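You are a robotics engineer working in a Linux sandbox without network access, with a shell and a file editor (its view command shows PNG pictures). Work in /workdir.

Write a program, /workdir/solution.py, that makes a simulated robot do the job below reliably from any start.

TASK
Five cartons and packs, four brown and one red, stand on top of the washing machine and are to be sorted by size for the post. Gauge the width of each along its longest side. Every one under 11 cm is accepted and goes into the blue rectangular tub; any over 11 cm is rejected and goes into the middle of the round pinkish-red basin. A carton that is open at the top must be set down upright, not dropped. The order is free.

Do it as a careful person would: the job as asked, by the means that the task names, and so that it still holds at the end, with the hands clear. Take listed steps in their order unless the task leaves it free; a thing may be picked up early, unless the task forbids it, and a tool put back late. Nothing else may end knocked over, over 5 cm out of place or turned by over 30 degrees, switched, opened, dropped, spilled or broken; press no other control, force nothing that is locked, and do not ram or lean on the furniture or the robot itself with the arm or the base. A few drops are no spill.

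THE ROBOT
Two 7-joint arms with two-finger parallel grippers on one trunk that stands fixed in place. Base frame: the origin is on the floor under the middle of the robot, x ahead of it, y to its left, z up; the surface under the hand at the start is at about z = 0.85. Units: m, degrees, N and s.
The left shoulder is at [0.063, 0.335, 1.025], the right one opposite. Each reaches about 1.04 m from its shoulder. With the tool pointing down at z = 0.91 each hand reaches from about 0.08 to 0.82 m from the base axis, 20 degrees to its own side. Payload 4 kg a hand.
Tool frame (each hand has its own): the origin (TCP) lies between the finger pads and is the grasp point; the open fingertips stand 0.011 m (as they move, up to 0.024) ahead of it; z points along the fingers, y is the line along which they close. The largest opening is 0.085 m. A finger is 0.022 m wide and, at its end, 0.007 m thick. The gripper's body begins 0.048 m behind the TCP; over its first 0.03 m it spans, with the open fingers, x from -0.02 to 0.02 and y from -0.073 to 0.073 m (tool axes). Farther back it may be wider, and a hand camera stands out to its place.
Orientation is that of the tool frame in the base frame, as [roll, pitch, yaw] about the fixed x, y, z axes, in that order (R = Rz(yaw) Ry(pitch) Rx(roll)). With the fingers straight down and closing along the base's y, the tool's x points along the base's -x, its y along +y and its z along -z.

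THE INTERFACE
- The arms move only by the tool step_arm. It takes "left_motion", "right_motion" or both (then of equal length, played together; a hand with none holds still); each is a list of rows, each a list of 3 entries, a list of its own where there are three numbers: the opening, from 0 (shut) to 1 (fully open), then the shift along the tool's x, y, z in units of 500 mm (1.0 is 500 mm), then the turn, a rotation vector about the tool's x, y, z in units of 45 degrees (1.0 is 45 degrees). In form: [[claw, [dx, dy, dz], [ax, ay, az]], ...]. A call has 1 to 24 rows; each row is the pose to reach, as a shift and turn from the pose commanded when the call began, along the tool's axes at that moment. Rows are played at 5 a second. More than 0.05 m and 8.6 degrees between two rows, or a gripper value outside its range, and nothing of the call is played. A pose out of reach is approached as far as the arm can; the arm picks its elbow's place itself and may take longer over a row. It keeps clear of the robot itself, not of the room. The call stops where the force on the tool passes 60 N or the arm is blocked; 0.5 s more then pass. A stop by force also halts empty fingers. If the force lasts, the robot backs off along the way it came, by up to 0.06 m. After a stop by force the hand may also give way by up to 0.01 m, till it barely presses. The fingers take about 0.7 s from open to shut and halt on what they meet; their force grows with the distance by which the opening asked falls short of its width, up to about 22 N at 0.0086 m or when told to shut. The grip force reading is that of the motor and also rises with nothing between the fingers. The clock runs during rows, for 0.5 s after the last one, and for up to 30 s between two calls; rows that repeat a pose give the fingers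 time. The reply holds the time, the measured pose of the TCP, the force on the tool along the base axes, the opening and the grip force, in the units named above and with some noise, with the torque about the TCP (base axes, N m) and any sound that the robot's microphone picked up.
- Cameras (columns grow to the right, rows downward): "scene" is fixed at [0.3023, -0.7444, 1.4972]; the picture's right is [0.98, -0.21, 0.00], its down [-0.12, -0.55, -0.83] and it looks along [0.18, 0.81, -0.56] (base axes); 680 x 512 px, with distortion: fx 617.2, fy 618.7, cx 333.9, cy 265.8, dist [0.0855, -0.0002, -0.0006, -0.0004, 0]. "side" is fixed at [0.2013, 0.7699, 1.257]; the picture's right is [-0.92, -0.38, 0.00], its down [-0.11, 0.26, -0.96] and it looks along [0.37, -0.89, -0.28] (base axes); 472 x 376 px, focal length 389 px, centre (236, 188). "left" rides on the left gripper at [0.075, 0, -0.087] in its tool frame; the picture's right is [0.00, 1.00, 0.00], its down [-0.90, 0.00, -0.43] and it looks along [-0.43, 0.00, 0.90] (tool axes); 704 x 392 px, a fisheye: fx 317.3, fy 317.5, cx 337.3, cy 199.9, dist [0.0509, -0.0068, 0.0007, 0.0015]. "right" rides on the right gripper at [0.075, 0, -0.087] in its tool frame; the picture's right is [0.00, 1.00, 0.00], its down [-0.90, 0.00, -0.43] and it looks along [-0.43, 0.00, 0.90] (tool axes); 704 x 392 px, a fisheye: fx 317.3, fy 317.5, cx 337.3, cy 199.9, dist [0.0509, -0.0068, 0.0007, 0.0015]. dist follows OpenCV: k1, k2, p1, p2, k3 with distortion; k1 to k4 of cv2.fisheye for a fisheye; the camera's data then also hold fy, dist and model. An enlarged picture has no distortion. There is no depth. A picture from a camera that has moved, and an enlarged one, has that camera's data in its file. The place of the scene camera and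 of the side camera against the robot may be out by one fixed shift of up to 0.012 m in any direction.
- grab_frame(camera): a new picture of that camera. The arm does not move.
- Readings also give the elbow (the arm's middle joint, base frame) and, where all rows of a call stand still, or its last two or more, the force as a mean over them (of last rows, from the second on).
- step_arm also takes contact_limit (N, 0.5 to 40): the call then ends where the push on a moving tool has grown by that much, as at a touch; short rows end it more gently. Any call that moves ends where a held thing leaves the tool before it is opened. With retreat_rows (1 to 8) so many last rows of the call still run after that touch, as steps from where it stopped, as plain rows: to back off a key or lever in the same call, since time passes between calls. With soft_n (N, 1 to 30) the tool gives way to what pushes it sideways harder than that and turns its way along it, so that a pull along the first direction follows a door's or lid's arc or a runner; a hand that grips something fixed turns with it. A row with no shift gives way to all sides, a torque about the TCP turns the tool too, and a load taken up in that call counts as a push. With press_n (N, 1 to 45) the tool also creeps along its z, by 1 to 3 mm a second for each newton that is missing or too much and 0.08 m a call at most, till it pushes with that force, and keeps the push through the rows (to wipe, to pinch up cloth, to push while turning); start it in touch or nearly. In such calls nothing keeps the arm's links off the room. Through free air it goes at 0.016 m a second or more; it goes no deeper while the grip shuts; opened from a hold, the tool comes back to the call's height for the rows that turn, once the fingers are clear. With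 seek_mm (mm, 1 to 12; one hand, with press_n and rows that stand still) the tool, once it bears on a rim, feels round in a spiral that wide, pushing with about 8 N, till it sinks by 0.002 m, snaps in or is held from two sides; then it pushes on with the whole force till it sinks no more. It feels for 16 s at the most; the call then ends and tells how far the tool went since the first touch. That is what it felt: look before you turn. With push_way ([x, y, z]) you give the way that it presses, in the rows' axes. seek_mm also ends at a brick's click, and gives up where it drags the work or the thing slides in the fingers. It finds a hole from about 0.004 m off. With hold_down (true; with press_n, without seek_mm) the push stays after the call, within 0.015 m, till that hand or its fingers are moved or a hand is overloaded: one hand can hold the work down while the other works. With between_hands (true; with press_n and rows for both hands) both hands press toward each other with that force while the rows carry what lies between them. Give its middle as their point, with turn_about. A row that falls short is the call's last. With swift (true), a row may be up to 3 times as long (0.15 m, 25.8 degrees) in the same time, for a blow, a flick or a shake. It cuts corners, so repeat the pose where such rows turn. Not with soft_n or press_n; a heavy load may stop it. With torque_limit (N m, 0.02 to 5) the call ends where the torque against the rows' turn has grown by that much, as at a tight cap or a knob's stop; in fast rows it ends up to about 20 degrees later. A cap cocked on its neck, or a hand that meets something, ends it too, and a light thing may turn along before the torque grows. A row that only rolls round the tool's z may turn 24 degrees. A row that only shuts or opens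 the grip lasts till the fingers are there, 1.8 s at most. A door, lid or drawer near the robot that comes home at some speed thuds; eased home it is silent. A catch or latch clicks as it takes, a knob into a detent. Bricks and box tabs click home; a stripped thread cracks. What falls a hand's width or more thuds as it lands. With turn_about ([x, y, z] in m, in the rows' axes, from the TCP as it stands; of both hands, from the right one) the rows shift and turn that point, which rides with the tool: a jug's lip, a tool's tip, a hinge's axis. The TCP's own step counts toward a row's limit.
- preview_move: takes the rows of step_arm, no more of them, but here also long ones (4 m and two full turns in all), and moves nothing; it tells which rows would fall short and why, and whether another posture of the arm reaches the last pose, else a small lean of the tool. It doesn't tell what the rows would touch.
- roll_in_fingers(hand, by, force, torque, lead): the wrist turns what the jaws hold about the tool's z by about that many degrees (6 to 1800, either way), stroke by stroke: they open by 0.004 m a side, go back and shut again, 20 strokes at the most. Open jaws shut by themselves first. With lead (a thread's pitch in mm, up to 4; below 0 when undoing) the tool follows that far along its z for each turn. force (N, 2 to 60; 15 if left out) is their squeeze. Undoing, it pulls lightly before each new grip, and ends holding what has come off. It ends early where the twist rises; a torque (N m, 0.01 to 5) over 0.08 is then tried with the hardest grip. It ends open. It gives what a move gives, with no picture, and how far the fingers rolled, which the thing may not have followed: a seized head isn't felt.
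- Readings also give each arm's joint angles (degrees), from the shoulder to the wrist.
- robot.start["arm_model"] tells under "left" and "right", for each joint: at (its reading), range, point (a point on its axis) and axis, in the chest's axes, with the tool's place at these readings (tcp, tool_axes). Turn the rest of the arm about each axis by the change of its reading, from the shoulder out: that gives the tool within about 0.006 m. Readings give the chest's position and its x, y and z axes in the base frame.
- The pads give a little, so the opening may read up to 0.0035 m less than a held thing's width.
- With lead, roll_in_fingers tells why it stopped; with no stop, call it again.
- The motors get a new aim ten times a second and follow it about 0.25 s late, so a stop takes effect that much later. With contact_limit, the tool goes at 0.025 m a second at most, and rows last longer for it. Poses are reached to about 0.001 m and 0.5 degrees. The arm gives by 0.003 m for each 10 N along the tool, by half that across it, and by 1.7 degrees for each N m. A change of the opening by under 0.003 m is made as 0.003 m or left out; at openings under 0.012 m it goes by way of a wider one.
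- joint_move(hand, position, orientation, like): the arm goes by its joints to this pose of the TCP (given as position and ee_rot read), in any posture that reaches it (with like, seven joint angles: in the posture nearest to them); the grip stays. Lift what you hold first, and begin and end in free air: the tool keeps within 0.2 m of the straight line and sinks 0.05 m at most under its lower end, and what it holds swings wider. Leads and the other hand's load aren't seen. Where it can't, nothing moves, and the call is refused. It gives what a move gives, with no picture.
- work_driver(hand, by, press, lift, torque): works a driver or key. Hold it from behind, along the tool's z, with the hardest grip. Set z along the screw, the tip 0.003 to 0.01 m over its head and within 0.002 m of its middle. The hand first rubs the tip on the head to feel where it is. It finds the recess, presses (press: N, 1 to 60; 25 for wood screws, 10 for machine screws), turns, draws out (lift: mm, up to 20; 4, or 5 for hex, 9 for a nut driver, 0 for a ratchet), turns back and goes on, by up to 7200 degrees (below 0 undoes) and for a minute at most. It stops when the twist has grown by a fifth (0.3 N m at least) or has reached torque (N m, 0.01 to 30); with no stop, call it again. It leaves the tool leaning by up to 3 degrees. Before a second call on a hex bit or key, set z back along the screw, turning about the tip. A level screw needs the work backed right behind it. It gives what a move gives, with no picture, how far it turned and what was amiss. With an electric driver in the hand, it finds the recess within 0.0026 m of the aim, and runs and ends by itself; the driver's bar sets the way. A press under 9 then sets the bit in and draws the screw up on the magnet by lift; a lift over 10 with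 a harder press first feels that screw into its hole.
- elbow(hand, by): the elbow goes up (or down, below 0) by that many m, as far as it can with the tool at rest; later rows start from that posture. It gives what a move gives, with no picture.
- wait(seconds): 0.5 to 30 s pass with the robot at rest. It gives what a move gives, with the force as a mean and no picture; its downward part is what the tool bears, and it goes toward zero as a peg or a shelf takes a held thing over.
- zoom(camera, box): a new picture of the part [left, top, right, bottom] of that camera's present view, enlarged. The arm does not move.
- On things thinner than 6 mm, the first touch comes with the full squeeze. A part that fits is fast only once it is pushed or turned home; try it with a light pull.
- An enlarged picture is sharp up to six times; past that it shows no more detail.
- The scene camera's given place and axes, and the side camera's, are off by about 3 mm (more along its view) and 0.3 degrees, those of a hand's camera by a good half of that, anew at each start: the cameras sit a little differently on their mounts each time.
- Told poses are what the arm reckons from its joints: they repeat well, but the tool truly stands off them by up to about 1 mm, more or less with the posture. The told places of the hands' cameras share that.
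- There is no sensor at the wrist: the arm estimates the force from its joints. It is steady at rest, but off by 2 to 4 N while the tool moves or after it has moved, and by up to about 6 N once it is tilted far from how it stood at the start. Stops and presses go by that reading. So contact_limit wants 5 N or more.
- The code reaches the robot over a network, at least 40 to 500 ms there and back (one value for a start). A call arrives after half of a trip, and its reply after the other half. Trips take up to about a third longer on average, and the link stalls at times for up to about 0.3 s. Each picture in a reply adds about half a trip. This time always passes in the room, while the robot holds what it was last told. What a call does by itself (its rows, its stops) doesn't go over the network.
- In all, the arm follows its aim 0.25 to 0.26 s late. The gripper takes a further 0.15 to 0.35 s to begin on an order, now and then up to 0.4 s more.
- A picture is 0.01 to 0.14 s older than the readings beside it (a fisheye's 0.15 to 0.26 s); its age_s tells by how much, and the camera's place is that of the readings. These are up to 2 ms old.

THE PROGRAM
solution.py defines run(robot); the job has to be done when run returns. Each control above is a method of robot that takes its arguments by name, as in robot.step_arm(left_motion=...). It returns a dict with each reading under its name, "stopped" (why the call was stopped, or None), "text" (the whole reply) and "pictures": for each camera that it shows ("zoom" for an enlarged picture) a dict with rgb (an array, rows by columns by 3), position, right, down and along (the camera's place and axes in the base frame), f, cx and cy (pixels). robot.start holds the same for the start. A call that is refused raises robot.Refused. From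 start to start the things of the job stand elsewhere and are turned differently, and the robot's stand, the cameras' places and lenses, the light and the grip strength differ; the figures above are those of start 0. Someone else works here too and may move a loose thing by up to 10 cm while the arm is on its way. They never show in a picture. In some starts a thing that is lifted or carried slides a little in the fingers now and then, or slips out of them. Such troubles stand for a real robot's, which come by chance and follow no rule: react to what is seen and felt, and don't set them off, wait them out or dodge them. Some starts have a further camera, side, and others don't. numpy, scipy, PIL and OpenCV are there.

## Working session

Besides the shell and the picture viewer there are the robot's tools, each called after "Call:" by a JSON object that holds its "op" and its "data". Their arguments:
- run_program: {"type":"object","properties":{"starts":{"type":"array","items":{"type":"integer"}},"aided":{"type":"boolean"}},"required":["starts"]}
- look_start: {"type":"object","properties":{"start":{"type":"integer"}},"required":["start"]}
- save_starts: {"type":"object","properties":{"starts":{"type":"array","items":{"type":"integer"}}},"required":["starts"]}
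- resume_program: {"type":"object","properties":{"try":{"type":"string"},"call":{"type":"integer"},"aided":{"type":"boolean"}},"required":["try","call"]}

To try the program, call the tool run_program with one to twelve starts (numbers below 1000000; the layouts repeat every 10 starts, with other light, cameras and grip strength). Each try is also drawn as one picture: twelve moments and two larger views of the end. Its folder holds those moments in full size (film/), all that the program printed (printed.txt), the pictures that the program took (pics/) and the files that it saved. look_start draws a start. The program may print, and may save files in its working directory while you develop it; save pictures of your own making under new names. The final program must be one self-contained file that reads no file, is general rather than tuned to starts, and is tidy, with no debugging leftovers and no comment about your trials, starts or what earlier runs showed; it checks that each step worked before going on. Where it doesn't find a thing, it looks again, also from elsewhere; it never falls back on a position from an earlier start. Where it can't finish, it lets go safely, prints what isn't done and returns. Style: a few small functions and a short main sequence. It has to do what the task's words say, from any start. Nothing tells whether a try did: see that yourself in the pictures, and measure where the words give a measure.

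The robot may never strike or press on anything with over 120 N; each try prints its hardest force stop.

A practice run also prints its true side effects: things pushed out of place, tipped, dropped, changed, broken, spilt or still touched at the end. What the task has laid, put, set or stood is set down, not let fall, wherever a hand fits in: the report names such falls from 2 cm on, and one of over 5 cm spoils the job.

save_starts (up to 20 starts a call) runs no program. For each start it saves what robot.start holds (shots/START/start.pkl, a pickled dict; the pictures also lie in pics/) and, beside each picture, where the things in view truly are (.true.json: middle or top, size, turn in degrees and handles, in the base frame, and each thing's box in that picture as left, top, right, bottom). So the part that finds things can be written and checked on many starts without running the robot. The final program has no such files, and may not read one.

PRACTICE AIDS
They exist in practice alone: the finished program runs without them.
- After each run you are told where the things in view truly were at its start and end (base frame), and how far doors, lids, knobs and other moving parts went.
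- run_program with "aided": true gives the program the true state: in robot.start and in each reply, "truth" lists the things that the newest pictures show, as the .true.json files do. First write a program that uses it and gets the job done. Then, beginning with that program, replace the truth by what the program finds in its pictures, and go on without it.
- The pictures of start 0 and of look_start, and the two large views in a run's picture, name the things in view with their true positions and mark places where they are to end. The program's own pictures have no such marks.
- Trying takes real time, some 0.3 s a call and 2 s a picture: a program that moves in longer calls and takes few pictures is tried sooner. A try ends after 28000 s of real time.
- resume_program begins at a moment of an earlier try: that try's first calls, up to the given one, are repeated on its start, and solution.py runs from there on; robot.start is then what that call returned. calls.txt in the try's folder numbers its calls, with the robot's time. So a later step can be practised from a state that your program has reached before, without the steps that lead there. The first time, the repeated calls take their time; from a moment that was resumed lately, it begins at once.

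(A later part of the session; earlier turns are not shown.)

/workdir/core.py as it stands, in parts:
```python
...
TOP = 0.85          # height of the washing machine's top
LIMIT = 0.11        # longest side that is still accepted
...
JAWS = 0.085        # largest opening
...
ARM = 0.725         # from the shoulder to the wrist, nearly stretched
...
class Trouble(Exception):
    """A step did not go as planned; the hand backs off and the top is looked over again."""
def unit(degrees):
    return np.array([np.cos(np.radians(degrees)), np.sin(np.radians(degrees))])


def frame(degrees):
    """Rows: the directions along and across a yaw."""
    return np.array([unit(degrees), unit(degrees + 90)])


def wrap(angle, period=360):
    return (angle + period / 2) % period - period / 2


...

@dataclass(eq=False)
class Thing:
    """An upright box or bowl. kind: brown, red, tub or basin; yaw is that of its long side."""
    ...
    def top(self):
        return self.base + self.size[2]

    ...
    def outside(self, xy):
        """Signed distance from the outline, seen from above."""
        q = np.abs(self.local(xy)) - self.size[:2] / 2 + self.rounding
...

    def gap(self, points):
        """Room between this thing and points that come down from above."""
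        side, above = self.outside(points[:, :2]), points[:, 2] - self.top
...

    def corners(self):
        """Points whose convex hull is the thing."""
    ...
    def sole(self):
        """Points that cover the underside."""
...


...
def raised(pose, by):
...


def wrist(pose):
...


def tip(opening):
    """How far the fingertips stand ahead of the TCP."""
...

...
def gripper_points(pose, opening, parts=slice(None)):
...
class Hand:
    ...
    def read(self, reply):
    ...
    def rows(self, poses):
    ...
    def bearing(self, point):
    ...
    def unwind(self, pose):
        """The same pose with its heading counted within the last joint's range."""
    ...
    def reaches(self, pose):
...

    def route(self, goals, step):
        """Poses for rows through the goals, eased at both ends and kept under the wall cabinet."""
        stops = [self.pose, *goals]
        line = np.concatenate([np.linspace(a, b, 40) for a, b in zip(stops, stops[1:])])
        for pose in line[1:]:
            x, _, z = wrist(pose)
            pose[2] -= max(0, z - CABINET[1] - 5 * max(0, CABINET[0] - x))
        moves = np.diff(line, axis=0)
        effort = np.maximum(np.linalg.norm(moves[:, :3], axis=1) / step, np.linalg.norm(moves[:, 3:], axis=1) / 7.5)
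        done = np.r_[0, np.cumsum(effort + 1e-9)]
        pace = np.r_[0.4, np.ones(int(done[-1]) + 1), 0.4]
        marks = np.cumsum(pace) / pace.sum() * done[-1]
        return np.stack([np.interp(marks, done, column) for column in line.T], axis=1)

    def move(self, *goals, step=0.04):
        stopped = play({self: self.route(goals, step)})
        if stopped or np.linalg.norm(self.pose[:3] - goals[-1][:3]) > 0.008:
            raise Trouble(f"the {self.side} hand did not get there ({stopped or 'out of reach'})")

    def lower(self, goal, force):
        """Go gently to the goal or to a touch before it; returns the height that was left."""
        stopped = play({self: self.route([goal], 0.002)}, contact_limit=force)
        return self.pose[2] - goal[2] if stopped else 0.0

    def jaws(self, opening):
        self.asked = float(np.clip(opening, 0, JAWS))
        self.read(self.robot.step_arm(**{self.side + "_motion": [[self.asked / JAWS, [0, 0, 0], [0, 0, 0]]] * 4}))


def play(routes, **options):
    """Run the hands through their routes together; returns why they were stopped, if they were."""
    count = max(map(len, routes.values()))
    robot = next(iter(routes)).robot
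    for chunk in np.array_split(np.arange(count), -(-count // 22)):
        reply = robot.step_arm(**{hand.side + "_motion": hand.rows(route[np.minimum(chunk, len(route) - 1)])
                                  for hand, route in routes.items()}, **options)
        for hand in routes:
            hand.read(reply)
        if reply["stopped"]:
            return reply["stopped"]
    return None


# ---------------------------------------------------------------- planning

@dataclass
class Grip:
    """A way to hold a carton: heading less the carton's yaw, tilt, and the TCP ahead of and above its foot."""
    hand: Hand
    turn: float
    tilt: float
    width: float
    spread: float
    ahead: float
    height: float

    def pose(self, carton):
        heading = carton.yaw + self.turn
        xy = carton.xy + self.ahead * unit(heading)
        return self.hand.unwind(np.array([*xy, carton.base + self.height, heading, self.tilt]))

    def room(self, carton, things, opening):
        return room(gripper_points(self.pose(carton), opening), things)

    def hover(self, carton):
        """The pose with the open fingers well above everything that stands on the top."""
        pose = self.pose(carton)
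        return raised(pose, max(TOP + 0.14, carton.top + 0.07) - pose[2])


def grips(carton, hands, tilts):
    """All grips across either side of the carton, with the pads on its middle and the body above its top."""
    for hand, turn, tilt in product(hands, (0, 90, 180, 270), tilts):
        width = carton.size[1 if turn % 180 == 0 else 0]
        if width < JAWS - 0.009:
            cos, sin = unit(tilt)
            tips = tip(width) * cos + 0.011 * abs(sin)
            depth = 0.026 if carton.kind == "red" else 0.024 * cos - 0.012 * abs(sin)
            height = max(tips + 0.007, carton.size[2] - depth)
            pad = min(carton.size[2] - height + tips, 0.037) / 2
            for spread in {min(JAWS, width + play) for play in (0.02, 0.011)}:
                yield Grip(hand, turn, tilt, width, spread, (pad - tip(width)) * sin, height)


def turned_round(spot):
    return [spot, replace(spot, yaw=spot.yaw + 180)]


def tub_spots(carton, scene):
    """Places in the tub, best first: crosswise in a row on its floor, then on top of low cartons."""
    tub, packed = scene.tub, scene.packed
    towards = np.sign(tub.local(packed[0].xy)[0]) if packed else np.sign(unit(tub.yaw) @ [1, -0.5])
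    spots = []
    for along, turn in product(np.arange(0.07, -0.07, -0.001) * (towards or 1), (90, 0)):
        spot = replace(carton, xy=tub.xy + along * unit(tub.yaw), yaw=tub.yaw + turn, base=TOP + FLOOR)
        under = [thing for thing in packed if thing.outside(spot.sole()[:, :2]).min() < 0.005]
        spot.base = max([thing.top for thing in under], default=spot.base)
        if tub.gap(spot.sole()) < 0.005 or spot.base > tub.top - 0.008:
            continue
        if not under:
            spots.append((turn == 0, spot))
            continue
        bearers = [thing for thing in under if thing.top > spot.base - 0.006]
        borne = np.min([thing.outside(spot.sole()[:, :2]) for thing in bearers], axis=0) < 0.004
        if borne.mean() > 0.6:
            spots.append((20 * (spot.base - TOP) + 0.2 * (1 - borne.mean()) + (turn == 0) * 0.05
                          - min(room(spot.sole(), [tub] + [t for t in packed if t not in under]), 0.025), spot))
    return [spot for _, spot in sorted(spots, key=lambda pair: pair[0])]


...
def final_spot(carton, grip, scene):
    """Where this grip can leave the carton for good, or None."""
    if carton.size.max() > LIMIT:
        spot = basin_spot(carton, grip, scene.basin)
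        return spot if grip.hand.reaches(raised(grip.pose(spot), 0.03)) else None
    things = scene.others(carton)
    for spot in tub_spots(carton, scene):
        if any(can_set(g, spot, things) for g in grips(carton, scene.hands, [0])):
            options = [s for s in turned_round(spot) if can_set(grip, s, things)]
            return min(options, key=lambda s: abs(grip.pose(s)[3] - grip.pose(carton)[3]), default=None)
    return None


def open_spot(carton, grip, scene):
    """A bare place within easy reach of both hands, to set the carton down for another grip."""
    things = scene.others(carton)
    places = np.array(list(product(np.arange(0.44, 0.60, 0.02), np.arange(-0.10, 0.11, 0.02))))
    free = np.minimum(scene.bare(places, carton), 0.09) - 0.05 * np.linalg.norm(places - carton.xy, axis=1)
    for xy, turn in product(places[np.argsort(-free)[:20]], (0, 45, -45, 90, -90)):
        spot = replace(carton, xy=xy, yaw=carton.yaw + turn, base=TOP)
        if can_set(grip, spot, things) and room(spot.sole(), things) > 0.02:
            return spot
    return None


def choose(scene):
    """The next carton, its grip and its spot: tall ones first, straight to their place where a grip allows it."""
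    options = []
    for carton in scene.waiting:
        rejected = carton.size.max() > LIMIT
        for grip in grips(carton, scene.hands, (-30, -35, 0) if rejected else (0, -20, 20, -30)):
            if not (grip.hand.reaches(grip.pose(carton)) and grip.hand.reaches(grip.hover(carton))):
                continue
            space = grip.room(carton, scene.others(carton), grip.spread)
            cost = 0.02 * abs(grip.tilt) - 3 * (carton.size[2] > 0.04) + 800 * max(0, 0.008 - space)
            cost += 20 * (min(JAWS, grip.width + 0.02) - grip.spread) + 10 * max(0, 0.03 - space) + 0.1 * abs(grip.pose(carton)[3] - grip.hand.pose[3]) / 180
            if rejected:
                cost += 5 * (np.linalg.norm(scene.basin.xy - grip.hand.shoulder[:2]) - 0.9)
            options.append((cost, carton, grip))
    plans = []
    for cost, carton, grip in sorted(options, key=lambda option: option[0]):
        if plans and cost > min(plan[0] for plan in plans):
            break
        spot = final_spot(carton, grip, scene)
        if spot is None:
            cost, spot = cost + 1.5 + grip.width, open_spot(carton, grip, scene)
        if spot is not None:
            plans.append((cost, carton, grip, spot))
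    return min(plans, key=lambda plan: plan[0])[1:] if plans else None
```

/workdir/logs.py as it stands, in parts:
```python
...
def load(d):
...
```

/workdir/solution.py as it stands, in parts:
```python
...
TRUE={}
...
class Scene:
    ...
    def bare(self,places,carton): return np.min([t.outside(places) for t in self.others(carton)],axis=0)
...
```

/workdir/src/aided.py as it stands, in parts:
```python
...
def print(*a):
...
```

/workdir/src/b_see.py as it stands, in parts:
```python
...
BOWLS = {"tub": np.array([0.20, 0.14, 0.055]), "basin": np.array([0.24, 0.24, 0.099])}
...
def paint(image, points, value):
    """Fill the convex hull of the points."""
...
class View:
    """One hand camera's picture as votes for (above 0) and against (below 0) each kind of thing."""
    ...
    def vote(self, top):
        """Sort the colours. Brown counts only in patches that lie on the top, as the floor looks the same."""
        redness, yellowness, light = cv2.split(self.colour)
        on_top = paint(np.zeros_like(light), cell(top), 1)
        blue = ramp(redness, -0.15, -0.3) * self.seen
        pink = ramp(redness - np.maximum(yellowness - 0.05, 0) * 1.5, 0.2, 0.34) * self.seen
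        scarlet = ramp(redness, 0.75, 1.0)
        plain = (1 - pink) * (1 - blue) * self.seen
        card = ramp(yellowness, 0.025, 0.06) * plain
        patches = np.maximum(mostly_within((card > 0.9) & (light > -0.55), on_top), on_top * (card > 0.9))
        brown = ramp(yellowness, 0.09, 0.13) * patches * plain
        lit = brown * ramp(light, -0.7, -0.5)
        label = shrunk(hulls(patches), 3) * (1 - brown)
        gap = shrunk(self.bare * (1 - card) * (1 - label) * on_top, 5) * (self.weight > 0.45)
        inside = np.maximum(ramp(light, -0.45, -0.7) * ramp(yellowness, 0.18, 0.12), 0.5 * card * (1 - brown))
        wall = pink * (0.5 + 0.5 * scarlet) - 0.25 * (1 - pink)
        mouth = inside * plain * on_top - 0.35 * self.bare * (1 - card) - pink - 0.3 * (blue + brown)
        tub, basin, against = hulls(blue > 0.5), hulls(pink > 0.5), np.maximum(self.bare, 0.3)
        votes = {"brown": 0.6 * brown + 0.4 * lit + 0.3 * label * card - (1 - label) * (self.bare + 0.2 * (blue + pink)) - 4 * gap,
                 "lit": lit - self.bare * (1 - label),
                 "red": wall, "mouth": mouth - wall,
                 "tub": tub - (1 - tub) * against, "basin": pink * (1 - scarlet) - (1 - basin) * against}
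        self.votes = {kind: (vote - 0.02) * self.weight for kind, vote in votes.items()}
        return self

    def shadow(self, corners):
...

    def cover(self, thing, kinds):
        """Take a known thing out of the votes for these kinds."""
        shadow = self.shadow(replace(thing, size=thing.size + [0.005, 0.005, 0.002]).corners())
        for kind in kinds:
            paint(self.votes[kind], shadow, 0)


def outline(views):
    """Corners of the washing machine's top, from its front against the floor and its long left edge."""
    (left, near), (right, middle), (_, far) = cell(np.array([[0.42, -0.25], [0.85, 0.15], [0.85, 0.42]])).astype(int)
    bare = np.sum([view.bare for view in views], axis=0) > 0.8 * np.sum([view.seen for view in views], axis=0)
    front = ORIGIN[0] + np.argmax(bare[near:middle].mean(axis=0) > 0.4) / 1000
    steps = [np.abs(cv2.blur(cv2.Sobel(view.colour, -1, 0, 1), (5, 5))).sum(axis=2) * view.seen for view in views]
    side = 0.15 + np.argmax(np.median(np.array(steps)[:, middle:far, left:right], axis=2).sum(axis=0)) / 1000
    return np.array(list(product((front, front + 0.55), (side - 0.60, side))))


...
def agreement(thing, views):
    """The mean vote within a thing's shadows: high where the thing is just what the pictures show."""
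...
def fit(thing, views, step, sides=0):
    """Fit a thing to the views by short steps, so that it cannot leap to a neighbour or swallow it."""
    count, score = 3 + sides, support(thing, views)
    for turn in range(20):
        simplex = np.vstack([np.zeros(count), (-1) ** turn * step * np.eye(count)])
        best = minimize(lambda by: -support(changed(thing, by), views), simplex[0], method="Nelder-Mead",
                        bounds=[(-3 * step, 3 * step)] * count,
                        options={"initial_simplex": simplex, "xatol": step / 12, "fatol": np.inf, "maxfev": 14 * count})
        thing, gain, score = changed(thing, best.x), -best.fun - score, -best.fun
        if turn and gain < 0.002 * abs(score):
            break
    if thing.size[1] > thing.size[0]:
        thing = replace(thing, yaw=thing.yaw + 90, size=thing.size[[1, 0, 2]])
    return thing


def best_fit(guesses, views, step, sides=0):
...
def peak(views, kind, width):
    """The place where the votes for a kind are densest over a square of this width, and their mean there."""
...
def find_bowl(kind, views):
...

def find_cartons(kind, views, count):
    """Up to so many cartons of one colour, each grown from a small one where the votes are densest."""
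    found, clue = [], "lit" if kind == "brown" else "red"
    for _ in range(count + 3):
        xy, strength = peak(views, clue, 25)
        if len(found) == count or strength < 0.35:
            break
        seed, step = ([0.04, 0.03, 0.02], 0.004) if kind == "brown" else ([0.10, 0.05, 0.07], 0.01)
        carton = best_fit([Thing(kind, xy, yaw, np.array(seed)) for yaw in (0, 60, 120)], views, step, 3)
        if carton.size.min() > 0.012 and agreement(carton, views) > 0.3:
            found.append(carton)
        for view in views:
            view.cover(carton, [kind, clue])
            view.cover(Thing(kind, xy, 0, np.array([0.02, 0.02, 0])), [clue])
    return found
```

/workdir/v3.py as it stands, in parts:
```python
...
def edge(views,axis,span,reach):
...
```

```bash
cd /workdir && python3 v7.py gripped 9 a; python3 - <<'EOF'
from ev import *
R=pickle.load(open('my/R.pkl','rb'))
print(sorted(round(r[5],2) for r in R if r[0]=='gripped'))
EOF
```

```text
gripped runs/004_start0 6 poppy seed parcel [-1.6 -1.3 -2.4 -6.  -6.8  1.8] 0.03
gripped runs/005_start3 54 pea seed box [-1.8  0.7 -0.3  1.2  0.3 -5.2] 0.09
gripped runs/006_start6 30 pea seed box [ 1.5 -0.1 -0.3  1.8  1.  -2.4] 0.16
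gripped runs/006_start6 66 carrot seed box [-1.5 -0.5 -0.4  0.6  0.3 -5.1] 0.23
gripped runs/006_start4 30 pea seed box [-3.6 -1.4 -0.3 -0.2  0.2 -1.3] 0.24
gripped runs/005_start9 73 carrot seed box [ 0.8  0.6  0.5  0.9  1.1 -2.6] 0.24
gripped runs/004_start0 54 carrot seed box [ 2.2 -2.2  0.9 -3.4 -3.1  3.9] 0.25
gripped runs/005_start2 30 pea seed box [ 0.8 -2.8  0.6 -4.6 -1.9  2.2] 0.27
gripped runs/006_start4 66 carrot seed box [-1.9 -0.1 -0.2 -2.3 -1.7  1.4] 0.33
[0.03, 0.09, 0.16, 0.23, 0.24, 0.24, 0.25, 0.27, 0.33, 0.41, 0.42, 0.42, 0.45, 0.47, 0.47, 0.47, 0.48, 0.49, 0.49, 0.5, 0.5, 0.51, 0.53, 0.55, 0.55, 0.55, 0.56, 0.56, 0.56, 0.57, 0.58, 0.59, 0.59, 0.6, 0.6, 0.6, 0.61, 0.66, 0.67, 0.67, 0.67, 0.7, 0.73, 0.76, 0.88, 0.89, 0.9, 0.9, 0.9, 0.9, 0.91, 0.92, 0.92]
```

View /workdir/my/a.png

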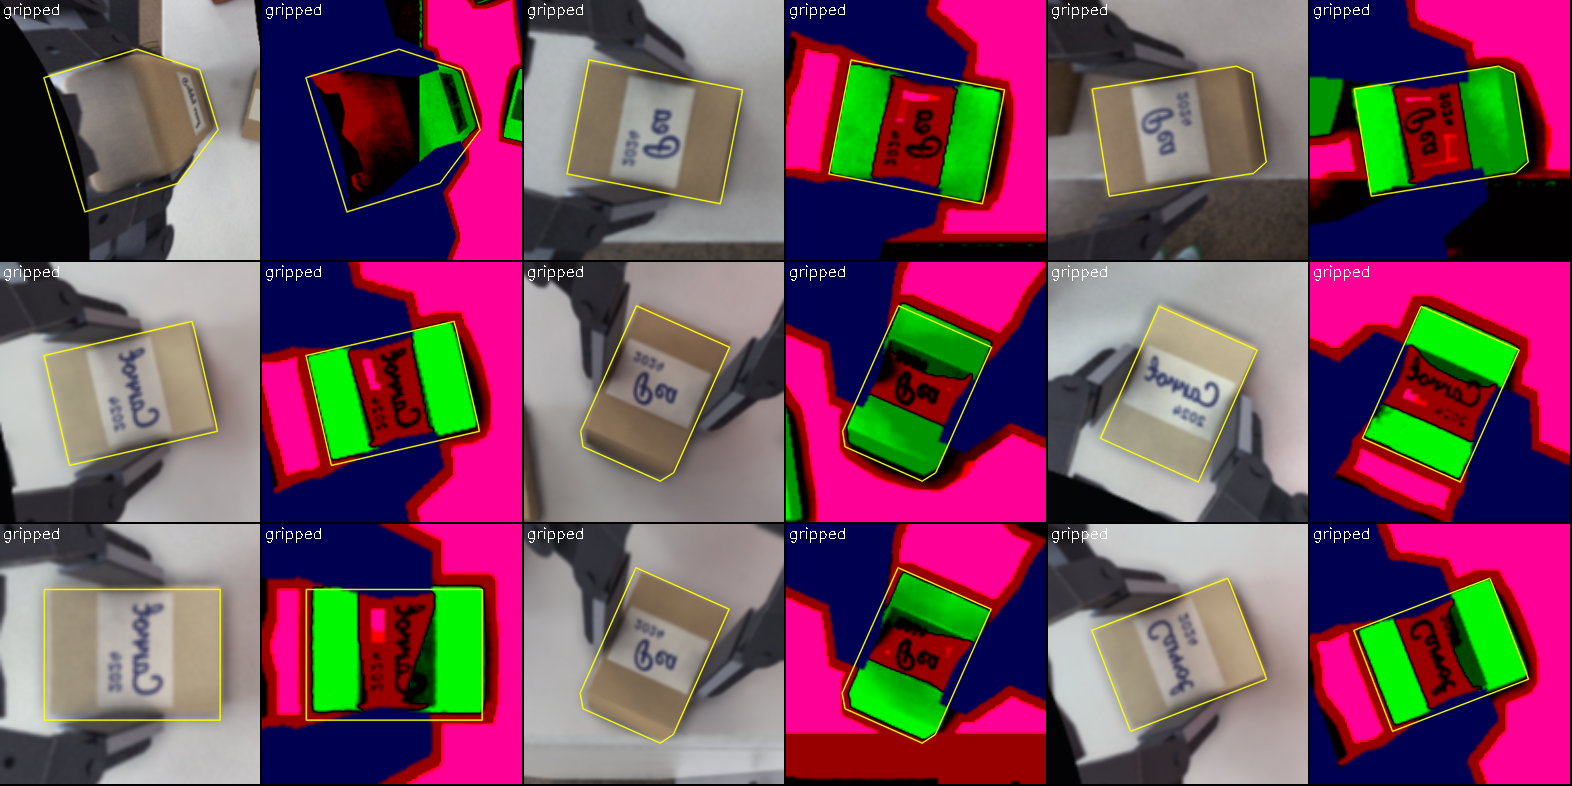

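```bash
cd /workdir && python3 - <<'EOF'
s=open('src/b_see.py').read()
s=s.replace('''    if thing.size[1] > thing.size[0]:
        thing = replace(thing, yaw=thing.yaw + 90, size=thing.size[[1, 0, 2]])
    return thing
''','''    return thing
''')
a=s.index('def find_cartons')
s=s[:a]+'''def find_cartons(kind, clue, views, count, base=TOP):
    """Up to so many cartons of one colour, each grown from a small one where the clue's votes are densest."""
    found = []
    seed, step = ([0.04, 0.03, 0.02], 0.004) if kind == "brown" else ([0.10, 0.05, 0.07], 0.01)
    for _ in range(count + 3):
        xy, strength = peak(views, clue, 25)
        if len(found) >= count or strength < 0.35:
            break
        carton = best_fit([Thing(kind, xy, yaw, np.array(seed), base) for yaw in (0, 60, 120)], views, step, 3)
        if carton.size[1] > carton.size[0]:
            carton = replace(carton, yaw=carton.yaw + 90, size=carton.size[[1, 0, 2]])
        cover(views, [Thing(kind, xy, 0, np.array([0.02, 0.02, 0]))], [clue])
        if carton.size.min() > 0.011 and np.median(carton.size) > 0.03 and agreement(carton, views) > 0.3:
            found.append(carton)
            cover(views, [carton])
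        else:
            cover(views, [carton], [clue])
    return found
'''
a=s.index('    def cover(self'); b=s.index('def outline')
s=s[:a].rstrip()+'''


def cover(views, things, kinds=("brown", "lit", "red", "mouth")):
    """Take known things out of the votes for these kinds."""
    for view, thing, kind in product(views, things, kinds):
        paint(view.votes[kind], view.shadow(replace(thing, size=thing.size + [0.005, 0.005, 0.002]).corners()), 0)


'''+s[b:]
s=s.replace("self.votes = {kind: (vote - 0.02) * self.weight for","self.votes = {kind: ((vote - 0.02) * self.weight).astype(np.float32) for")
open('src/b_see.py','w').write(s)

s=open('src/c_hand.py').read()
a=s.index('    def move(self')
s=s[:a]+'''    def move(self, *goals, step=0.04):
        stopped = play({self: self.route(goals, step)})
        if stopped:
            raise Trouble(f"the {self.side} hand did not get there ({stopped})")

    def lower(self, goal, step, force):
        """Go gently to the goal or to a touch before it; tells whether it got there."""
        return not play({self: self.route([goal], step)}, contact_limit=force)

    def jaws(self, opening):
        self.asked = float(np.clip(opening, 0, JAWS))
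        self.read(self.robot.step_arm(**{self.side + "_motion": [[self.asked / JAWS, [0, 0, 0], [0, 0, 0]]] * 4}))

    def holds(self):
        return self.squeeze > 2.0 and self.opening > self.asked + 0.0005

    def clench(self, tries):
        """Close step by step till the squeeze is firm, and no harder."""
        for _ in range(tries):
            if self.holds() and self.squeeze > 7:
                return
            self.jaws(self.asked - 0.0032)
        if not self.holds():
            raise Trouble("there is nothing between the fingers")

    def look(self, held=None):
        """A view from the hand's camera, less what the gripper and a held carton hide."""
        picture = self.robot.grab_frame(camera=self.side)["pictures"][self.side]
        hidden = list(gripper_points(self.pose, self.opening, [0, 1, 2, 3, 5]).reshape(5, -1, 3))
        return View(picture, hidden + ([replace(held, size=held.size + 0.008).corners()] if held else []))


def play(routes, **options):
    """Run the hands through their routes together; returns why they were stopped, if they were."""
    count = max(map(len, routes.values()))
    robot = next(iter(routes)).robot
    for chunk in np.array_split(np.arange(count), -(-count // 22)):
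        poses = {hand: route[np.minimum(chunk, len(route) - 1)] for hand, route in routes.items()}
        try:
            reply = robot.step_arm(**{hand.side + "_motion": hand.rows(poses[hand]) for hand in routes}, **options)
        except robot.Refused:
            return "refused"
        for hand in routes:
            hand.read(reply)
        if reply["stopped"]:
            return reply["stopped"]
        if any(np.linalg.norm((hand.pose - poses[hand][-1]) / [1, 1, 1, 600, 600]) > 0.008 for hand in routes):
            return "out of reach"
    return None
'''
s=s.replace('''    def route(self''','''    def drawn_in(self, pose):
        """The pose, brought a little nearer to the shoulder where the arm is too short for it."""
        arm = wrist(pose) - self.shoulder
        excess = np.linalg.norm(arm[:2]) - np.sqrt(ARM ** 2 - arm[2] ** 2)
        return pose - [*np.clip(excess, 0, 0.04) * unit(self.bearing(wrist(pose))), 0, 0, 0]

    def mirrored(self, pose):
        """This hand's counterpart of a pose of the left hand."""
        return np.multiply(pose, [1, self.sign, 1, self.sign, 1])

    def route(self''')
open('src/c_hand.py','w').write(s)

s=open('src/d_plan.py').read()
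a=s.index('@dataclass'); b=s.index('def turned_round')
s=s[:a]+'''class Grip:
    """A way to hold a carton across one side: the pads on its middle, the gripper's body above its top."""

    def __init__(self, hand, carton, turn, tilt, play):
        self.hand, self.turn, self.tilt, self.play = hand, turn, tilt, play
        self.width = carton.size[1 if turn % 180 == 0 else 0]
        self.spread = min(JAWS, self.width + play)
        cos, sin = unit(tilt)
        ahead = tip(min(self.width, JAWS))
        tips = ahead * cos + 0.011 * abs(sin)
        depth = 0.029 if carton.kind == "red" else 0.024 * cos - 0.012 * abs(sin)
        self.height = max(tips + 0.007, carton.size[2] - depth)
        self.offset = (min(carton.size[2] - self.height + tips, 0.037) / 2 - ahead) * sin

    def pose(self, carton):
        heading = carton.yaw + self.turn
        xy = carton.xy + self.offset * unit(heading)
        return self.hand.unwind(np.array([*xy, carton.base + self.height, heading, self.tilt]))

    def above(self, carton, by):
        """The pose with the TCP this far above the carton's top."""
        return raised(self.pose(carton), carton.size[2] + by - self.height)

    def hover(self, carton):
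        """The pose with the open fingers well above everything that stands on the top."""
        return self.above(carton, max(TOP + 0.14 - carton.top, 0.07))

    def room(self, carton, things, opening):
        return room(gripper_points(self.pose(carton), opening), things)

    def held(self, carton):
        """The carton where the hand has it now."""
        x, y, z, heading, _ = self.hand.pose
        return replace(carton, xy=[x, y] - self.offset * unit(heading), yaw=heading - self.turn, base=z - self.height)


def grips(carton, hands, tilts, plays=(0.022, 0.014)):
    every = [Grip(hand, carton, *way) for hand in hands for way in product((0, 90, 180, 270), tilts, plays)]
    return [grip for grip in every if grip.width < JAWS - 0.008]


'''+s[b:]
s=s.replace("if tub.gap(spot.sole()) < 0.005 or spot.base > tub.top - 0.008:","if tub.gap(spot.sole()) < 0.005 or spot.base > tub.top - 0.002:")
s=s.replace("grips(carton, scene.hands, [0]))","grips(carton, scene.hands, [0], [0]))")
s=s.replace("free = np.minimum(scene.bare(places, carton), 0.09) - 0.05 * np.linalg.norm(places - carton.xy, axis=1)",
"free = np.min([thing.outside(places) for thing in things] + [places[:, 0] - scene.top[0, 0] + 0.015], axis=0)\n    free = np.minimum(free, 0.09) - 0.05 * np.linalg.norm(places - carton.xy, axis=1)")
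a=s.index('def choose')
s=s[:a]+'''def grip_cost(carton, grip, scene):
    """Low for tall cartons, upright fingers, room all round and a way that has not failed before."""
    pose, space = grip.pose(carton), grip.room(carton, scene.others(carton), grip.spread)
    cost = 0.02 * abs(grip.tilt) - 3 * (carton.size[2] > 0.04) - 20 * grip.play + 0.1 * abs(pose[3] - grip.hand.pose[3]) / 180
    cost += 800 * max(0, 0.008 - space) + 10 * max(0, 0.03 - space)
    cost += 2 * sum(np.all(np.abs(pose - failed) < [0.02, 0.02, 0.02, 20, 8]) for failed in scene.failures)
    if carton.size.max() > LIMIT:
        cost += 5 * (np.linalg.norm(scene.basin.xy - grip.hand.shoulder[:2]) - 0.9)
    return cost


def choose(scene):
    """The next carton, its grip and its spot: straight to its place where a grip allows that."""
    options = [(grip_cost(carton, grip, scene), carton, grip) for carton in scene.waiting
               for grip in grips(carton, scene.hands, (-30, -35, 0) if carton.size.max() > LIMIT else (0, -20, 20, -30))
               if grip.hand.reaches(grip.pose(carton)) and grip.hand.reaches(grip.hover(carton))]
    best, plan = np.inf, None
    for cost, carton, grip in sorted(options, key=lambda option: option[0]):
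        if cost > best:
            break
        spot = final_spot(carton, grip, scene)
        if spot is None:
            cost, spot = cost + 1.5 + grip.width, open_spot(carton, grip, scene)
        if spot is not None and cost < best:
            best, plan = cost, (carton, grip, spot)
    return plan
'''
open('src/d_plan.py','w').write(s)
EOF
cat > src/e_job.py <<'EOF'

# ---------------------------------------------------------------- the job

CARTONS = {"red": 1, "brown": 4}
LOOKOUTS = [[0.40, 0.12, 1.16, 295, 8], [0.47, 0.34, 1.15, 295, 12], [0.48, 0.24, 1.08, 190, 0], [0.52, 0.17, 1.04, 300, 15]]
PARKED = [0.30, 0.48, 1.15, 295, 0]


class Scene:
    """What is known of the top and of the things on it."""

    def __init__(self, robot):
        self.hands = [Hand(robot, side) for side in ("left", "right")]
        self.top = self.tub = self.basin = None
        self.waiting, self.packed, self.rejected, self.failures = [], [], [], []

    def others(self, carton=None):
        return [thing for thing in (self.tub, self.basin, *self.waiting, *self.packed) if thing is not carton]

    def missing(self, kind):
        return CARTONS[kind] - sum(carton.kind == kind for carton in self.waiting + self.packed + self.rejected)

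    def note_tub(self, tub):
        """Take the tub's place as seen; if it was moved, the cartons in it went along."""
        if self.packed and shifted(self.tub, tub) > 0.008:
            turn = wrap(tub.yaw - self.tub.yaw, 180)
            self.packed = [replace(carton, xy=tub.xy + (carton.xy - self.tub.xy) @ frame(turn), yaw=carton.yaw + turn)
                           for carton in self.packed]
        self.tub = tub

    def survey(self):
        """Look the top over with both hands, from more places while something is not accounted for."""
        views, self.waiting = [], []
        for lookout in LOOKOUTS:
            if play({hand: hand.route([hand.mirrored(lookout)], 0.045) for hand in self.hands}):
                for hand in self.hands:
                    hand.move(hand.mirrored(lookout))
            views += [hand.look() for hand in self.hands]
            if len(views) > 2 and self.interpret(views):
                return

    def interpret(self, views):
        """Find the containers and the cartons that are not sorted yet; tells whether all are accounted for."""
        self.top = outline(views) if self.top is None else self.top
        tub, basin = (find_bowl(kind, [view.vote(self.top) for view in views]) for kind in BOWLS)
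        self.waiting = []
        if tub is None or basin is None:
            return False
        self.note_tub(tub)
        self.basin = basin
        cover(views, [basin], ["red", "mouth"])
        cover(views, self.packed)
        cover(views, [tub], ["lit"])
        for kind, clue in (("red", "red"), ("brown", "lit")):
            found = find_cartons(kind, clue, views, self.missing(kind))
            self.waiting += [carton for carton in found if tub.outside(carton.xy) > 0]
        return not any(self.missing(kind) for kind in CARTONS)

    def close_view(self, hand, carton, held=False):
        """The hand's view of a carton, with the other cartons beside it left out."""
        view = hand.look(carton if held else None).vote(self.top)
        cover([view], [thing for thing in self.waiting + self.packed if thing.top > carton.base + 0.008])
        return [view]


def shifted(thing, seen):
    """How far the ends of a thing have gone."""
    turn = wrap(seen.yaw - thing.yaw, 180) * (thing.kind != "basin")
    return np.hypot(np.linalg.norm(seen.xy - thing.xy), np.radians(turn) * thing.size[0] / 2)


def find_again(thing, views, slack, least=0.3, sides=0):
    """The thing as these views show it; it has to be about where it was."""
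    seen = fit(thing, views, 0.003, sides)
    if shifted(thing, seen) > slack or agreement(seen, views) < least:
        raise Trouble(f"the {thing.kind} {'' if thing.hollow else 'carton '}is not where it was expected")
    return seen


def reach_for(scene, carton, grip):
    """Bring the open fingers round the carton, looking on the way and gauging it from close by."""
    hand = grip.hand
    hand.asked = grip.spread
    hand.move(grip.hover(carton))
    carton = find_again(carton, scene.close_view(hand, carton), 0.015)
    if not hand.lower(grip.above(carton, 0.035), 0.005, 10):
        raise Trouble("something is in the way of the hand")
    carton = find_again(carton, scene.close_view(hand, carton), 0.008, sides=2)
    grip = Grip(hand, carton, grip.turn, grip.tilt, grip.play)
    hand.asked = grip.spread
    hand.lower(grip.above(carton, 0.025), 0.003, 8)
    hand.lower(grip.pose(carton), 0.002, 8)
    if hand.pose[2] > grip.pose(carton)[2] + 0.003:
        raise Trouble("the fingers touched something on their way down")
    find_again(carton, scene.close_view(hand, carton), 0.010, least=-1)
    return carton, grip


def take(carton, grip):
    """Grip the carton; the width that the fingers feel corrects its gauge."""
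    hand = grip.hand
    hand.jaws(grip.width - 0.001)
    hand.clench(4)
    more = hand.opening + 0.001 - grip.width
    if abs(more) > 0.012:
        raise Trouble("the fingers do not feel the width that was seen")
    grip.width += more
    return replace(carton, size=carton.size + [more, more, 0])


def carry(scene, grip, spot):
    """Lift the carton over what stands on the way and bring it above the spot."""
    hand = grip.hand
    way = np.linspace(hand.pose[:2], spot.xy, 30)
    level = max([spot.base + 0.02] + [thing.top for thing in scene.others() if thing.outside(way).min() < 0.1]) + 0.02
    over = hand.drawn_in(grip.pose(replace(spot, base=level)))
    hand.move(hand.drawn_in(raised(hand.pose, max(0, over[2] - hand.pose[2]))), step=0.025)
    hand.clench(1)
    hand.move(over, step=0.03)
    hand.clench(1)
    return over


def touch_down(grip, spot):
    """Lower the carton till it bears; returns how far above the spot that was."""
    hand, goal = grip.hand, grip.pose(spot)
    stops = [raised(goal, height) for height in (0.05, 0.015) if hand.pose[2] > goal[2] + height + 0.003]
    if all(hand.lower(stop, 0.005, 8) for stop in stops):
        hand.lower(raised(goal, TOP - 0.005 - spot.base), 0.002, 5)
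    if not hand.holds():
        raise Trouble("the carton has left the fingers")
    return hand.pose[2] - goal[2]


def set_down(grip, spot, along):
    """Set the carton down by touch, a little to either side where it catches on an edge."""
    for nudge in (0.004, -0.004, 0, None):
        early = touch_down(grip, spot if nudge == 0.004 else nudged)
        if early > 0.03:
            raise Trouble("something is in the way of the carton")
        if early < 0.011 or nudge is None:
            return grip.held(spot)
        nudged = replace(spot, xy=spot.xy + nudge * along)
        grip.hand.move(raised(grip.hand.pose, 0.008), raised(grip.pose(nudged), early + 0.008), step=0.005)


def let_go(hand, up_to):
    hand.jaws(hand.opening + 0.008)
    hand.move(raised(hand.pose, min(0.05, max(0, up_to[2] - hand.pose[2]))), up_to, step=0.02)


def deliver(scene, grip, spot):
    """Bring the held carton to its spot, and see that it lies there."""
    hand = grip.hand
    bowl = next((thing for thing in (scene.tub, scene.basin) if thing.outside(spot.xy) < 0), None)
    over = carry(scene, grip, spot)
    if bowl:
        find_again(bowl, scene.close_view(hand, grip.held(spot), held=True), 0.022)
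    carton = set_down(grip, spot, unit(scene.tub.yaw))
    let_go(hand, over)
    views = scene.close_view(hand, carton)
    carton = find_again(carton, views, 0.025, least=0.15)
    if bowl:
        bowl = fit(bowl, views, 0.004)
        if bowl.outside(carton.xy) > (-0.02 if bowl.kind == "tub" else 0.03 - bowl.size[0] / 2):
            raise Trouble(f"the carton did not come to lie well in the {bowl.kind}")
        (scene.packed if bowl.kind == "tub" else scene.rejected).append(carton)
        print(f"a {carton.kind} carton of {100 * carton.size.max():.1f} cm is in the {bowl.kind}")


def put_back(scene, grip, carton):
    """Leave a carton that is still held where it was taken, or failing that just below the hand."""
    try:
        carry(scene, grip, carton)
        touch_down(grip, carton)
    except Trouble:
        if grip.hand.holds():
            grip.hand.lower(grip.pose(replace(grip.held(carton), base=TOP - 0.005)), 0.003, 6)


def transfer(scene, carton, grip, spot):
    hand = grip.hand
    scene.waiting.remove(carton)
    for idle in scene.hands:
        if idle is not hand:
            idle.move(idle.mirrored(PARKED))
    carton, grip = reach_for(scene, carton, grip)
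    carton = take(carton, grip)
    try:
        deliver(scene, grip, final_spot(carton, grip, scene) or replace(spot, size=carton.size))
    except Trouble:
        if hand.holds():
            put_back(scene, grip, carton)
        raise


def withdraw(hand):
    """Open, rise clear of everything and go back to the hand's own side."""
    if hand.pose[2] < TOP + 0.13:
        hand.jaws(max(hand.asked, hand.opening + 0.008))
        play({hand: hand.route([hand.drawn_in(raised(hand.pose, TOP + 0.14 - hand.pose[2]))], 0.02)})
    hand.asked = JAWS
    play({hand: hand.route([hand.mirrored(LOOKOUTS[0])], 0.045)})


def report(scene):
    for kind, count in CARTONS.items():
        left = count - sum(carton.kind == kind for carton in scene.packed + scene.rejected)
        if left:
            print(f"not done: {left} {kind} of {count} not sorted")


def run(robot):
    scene = Scene(robot)
    for _ in range(20):
        plan = None
        try:
            scene.survey()
            plan = choose(scene)
            if plan is None:
                break
            transfer(scene, *plan)
        except Trouble as trouble:
            print(trouble)
            if plan:
                scene.failures.append(plan[1].pose(plan[0]))
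        if plan:
            withdraw(plan[1].hand)
    report(scene)
EOF
cat > src/dev.py <<'EOF'

# ---- development logging
import pickle, time, builtins
LOG=[]; TRUE={}
np.set_printoptions(suppress=True,precision=4,linewidth=200)
DET=open('details.txt','a')
def note(*a): builtins.print(*a,file=DET,flush=True)
def print(*a): note('##',*a); (builtins.print(*a) if ' is in the ' not in str(a[0]) else None)
NAMES={'tea box':'red','plastic tub':'tub','plastic basin':'basin','bean seed box':'brown','pea seed box':'brown','carrot seed box':'brown','poppy seed parcel':'brown'}
def _truth(r,tag):
    tr=r.get('truth') or []; tr=tr['things'] if isinstance(tr,dict) else tr
    for t in tr:
        if t['name'] in NAMES:
            o=TRUE.get(t['name'])
            if o and (np.abs(np.subtract(o['centre'],t['centre'])).max()>.002 or abs(o['tilt']-t['tilt'])>1): note('   truth',tag,t['name'],o['centre'],o['yaw'],'->',t['centre'],t['yaw'],'tilt',t['tilt'],t['foot_top_z'])
            TRUE[t['name']]=t
class Spy:
    def __init__(s,r): s.r=r; s.start=r.start; s.Refused=r.Refused; s.last={}; s.t=0
    def step_arm(s,**k):
        r=s.r.step_arm(**k); s.last=r; s.t=r['t']
        sd='left' if 'left_motion' in k else 'right'
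        import inspect; who=[f.function for f in inspect.stack()[1:6] if f.function not in('play','move','lower','<genexpr>','step_arm')]
        note('     %6.1f'%r['t'],'/'.join(who[:2]),sd[0],len(k[sd+'_motion']),r[sd+'_position'],'ask %.4f open'%(k[sd+'_motion'][-1][0]*.085),r[sd+'_opening'],'sq',r[sd+'_finger_force'],'F',r[sd+'_contact_force'],r['stopped'] or '',*[l for l in r['text'].split('\n') if 'sound' in l or 'hear' in l])
        return r
    def grab_frame(s,camera):
        import inspect; tag=[f.function for f in inspect.stack()[1:6] if f.function not in('look','close_view','<listcomp>')][0]
        r=s.r.grab_frame(camera=camera); _truth(r,tag); h=inspect.stack()[1].frame.f_locals['self']
        p=dict(r['pictures'][camera]); p['rgb']=cv2.imencode('.png',p['rgb'])[1]
        LOG.append(dict(tag=tag,side=camera,pic=p,pose=h.pose.copy(),opening=h.opening,truth=dict(TRUE)))
        return r
def _err(f):
    best=None
    for n,t in TRUE.items():
        if NAMES[n]==f.kind:
            d=np.array(t['centre'][:2]); e=np.linalg.norm(d-f.xy)+abs(t['foot_top_z'][0]-f.base)
            if best is None or e<best[0]: best=(e,n,np.round((f.xy-d)*1000),round(wrap(f.yaw-t['yaw'],90),1))
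    return ('%s xy %s yaw %.0f size %s base %.3f'%(f.kind,np.round(f.xy,3),f.yaw,np.round(f.size*1000),f.base))+(' | %s err %s %s'%best[1:] if best else '')
_fa=find_again
def find_again(thing,views,slack,least=0.3,sides=0):
    seen=fit(thing,views,0.003,sides); note('   look',len(LOG)-1,LOG[-1]['tag'],_err(seen),'shift %.1f/%.0f agree %.2f'%(shifted(thing,seen)*1000,slack*1000,agreement(seen,views)))
    return _fa(thing,views,slack,least,sides)
_ch=choose
def choose(scene):
    note('survey',len(LOG)-1,'top',scene.top[0],'missing',[scene.missing(k) for k in CARTONS])
    for t in scene.others(): t and note('    ',_err(t),'packed'*(t in scene.packed))
    t0=time.process_time(); p=_ch(scene)
    if p: note('PLAN',_err(p[0]),p[1].hand.side,p[1].turn,p[1].tilt,p[1].play,'room %.3f'%p[1].room(p[0],scene.others(p[0]),p[1].spread),'->',p[2].xy,'%.3f'%p[2].base,'cpu %.1f'%(time.process_time()-t0))
    return p
_run=run
def run(robot):
    try: _run(Spy(robot))
    finally: pickle.dump(LOG,open('log.pkl','wb'))
EOF
cat > mk.sh <<'EOF'
cat src/a_head.py src/b_see.py src/c_hand.py src/d_plan.py src/e_job.py > core.py
if [ "$1" = dev ]; then cat core.py src/dev.py > solution.py; fi
if [ "$1" = final ]; then cp core.py solution.py; fi
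EOF
sh mk.sh dev; python3 -c "import core"; wc -l core.py
```

```text
824 core.py
```

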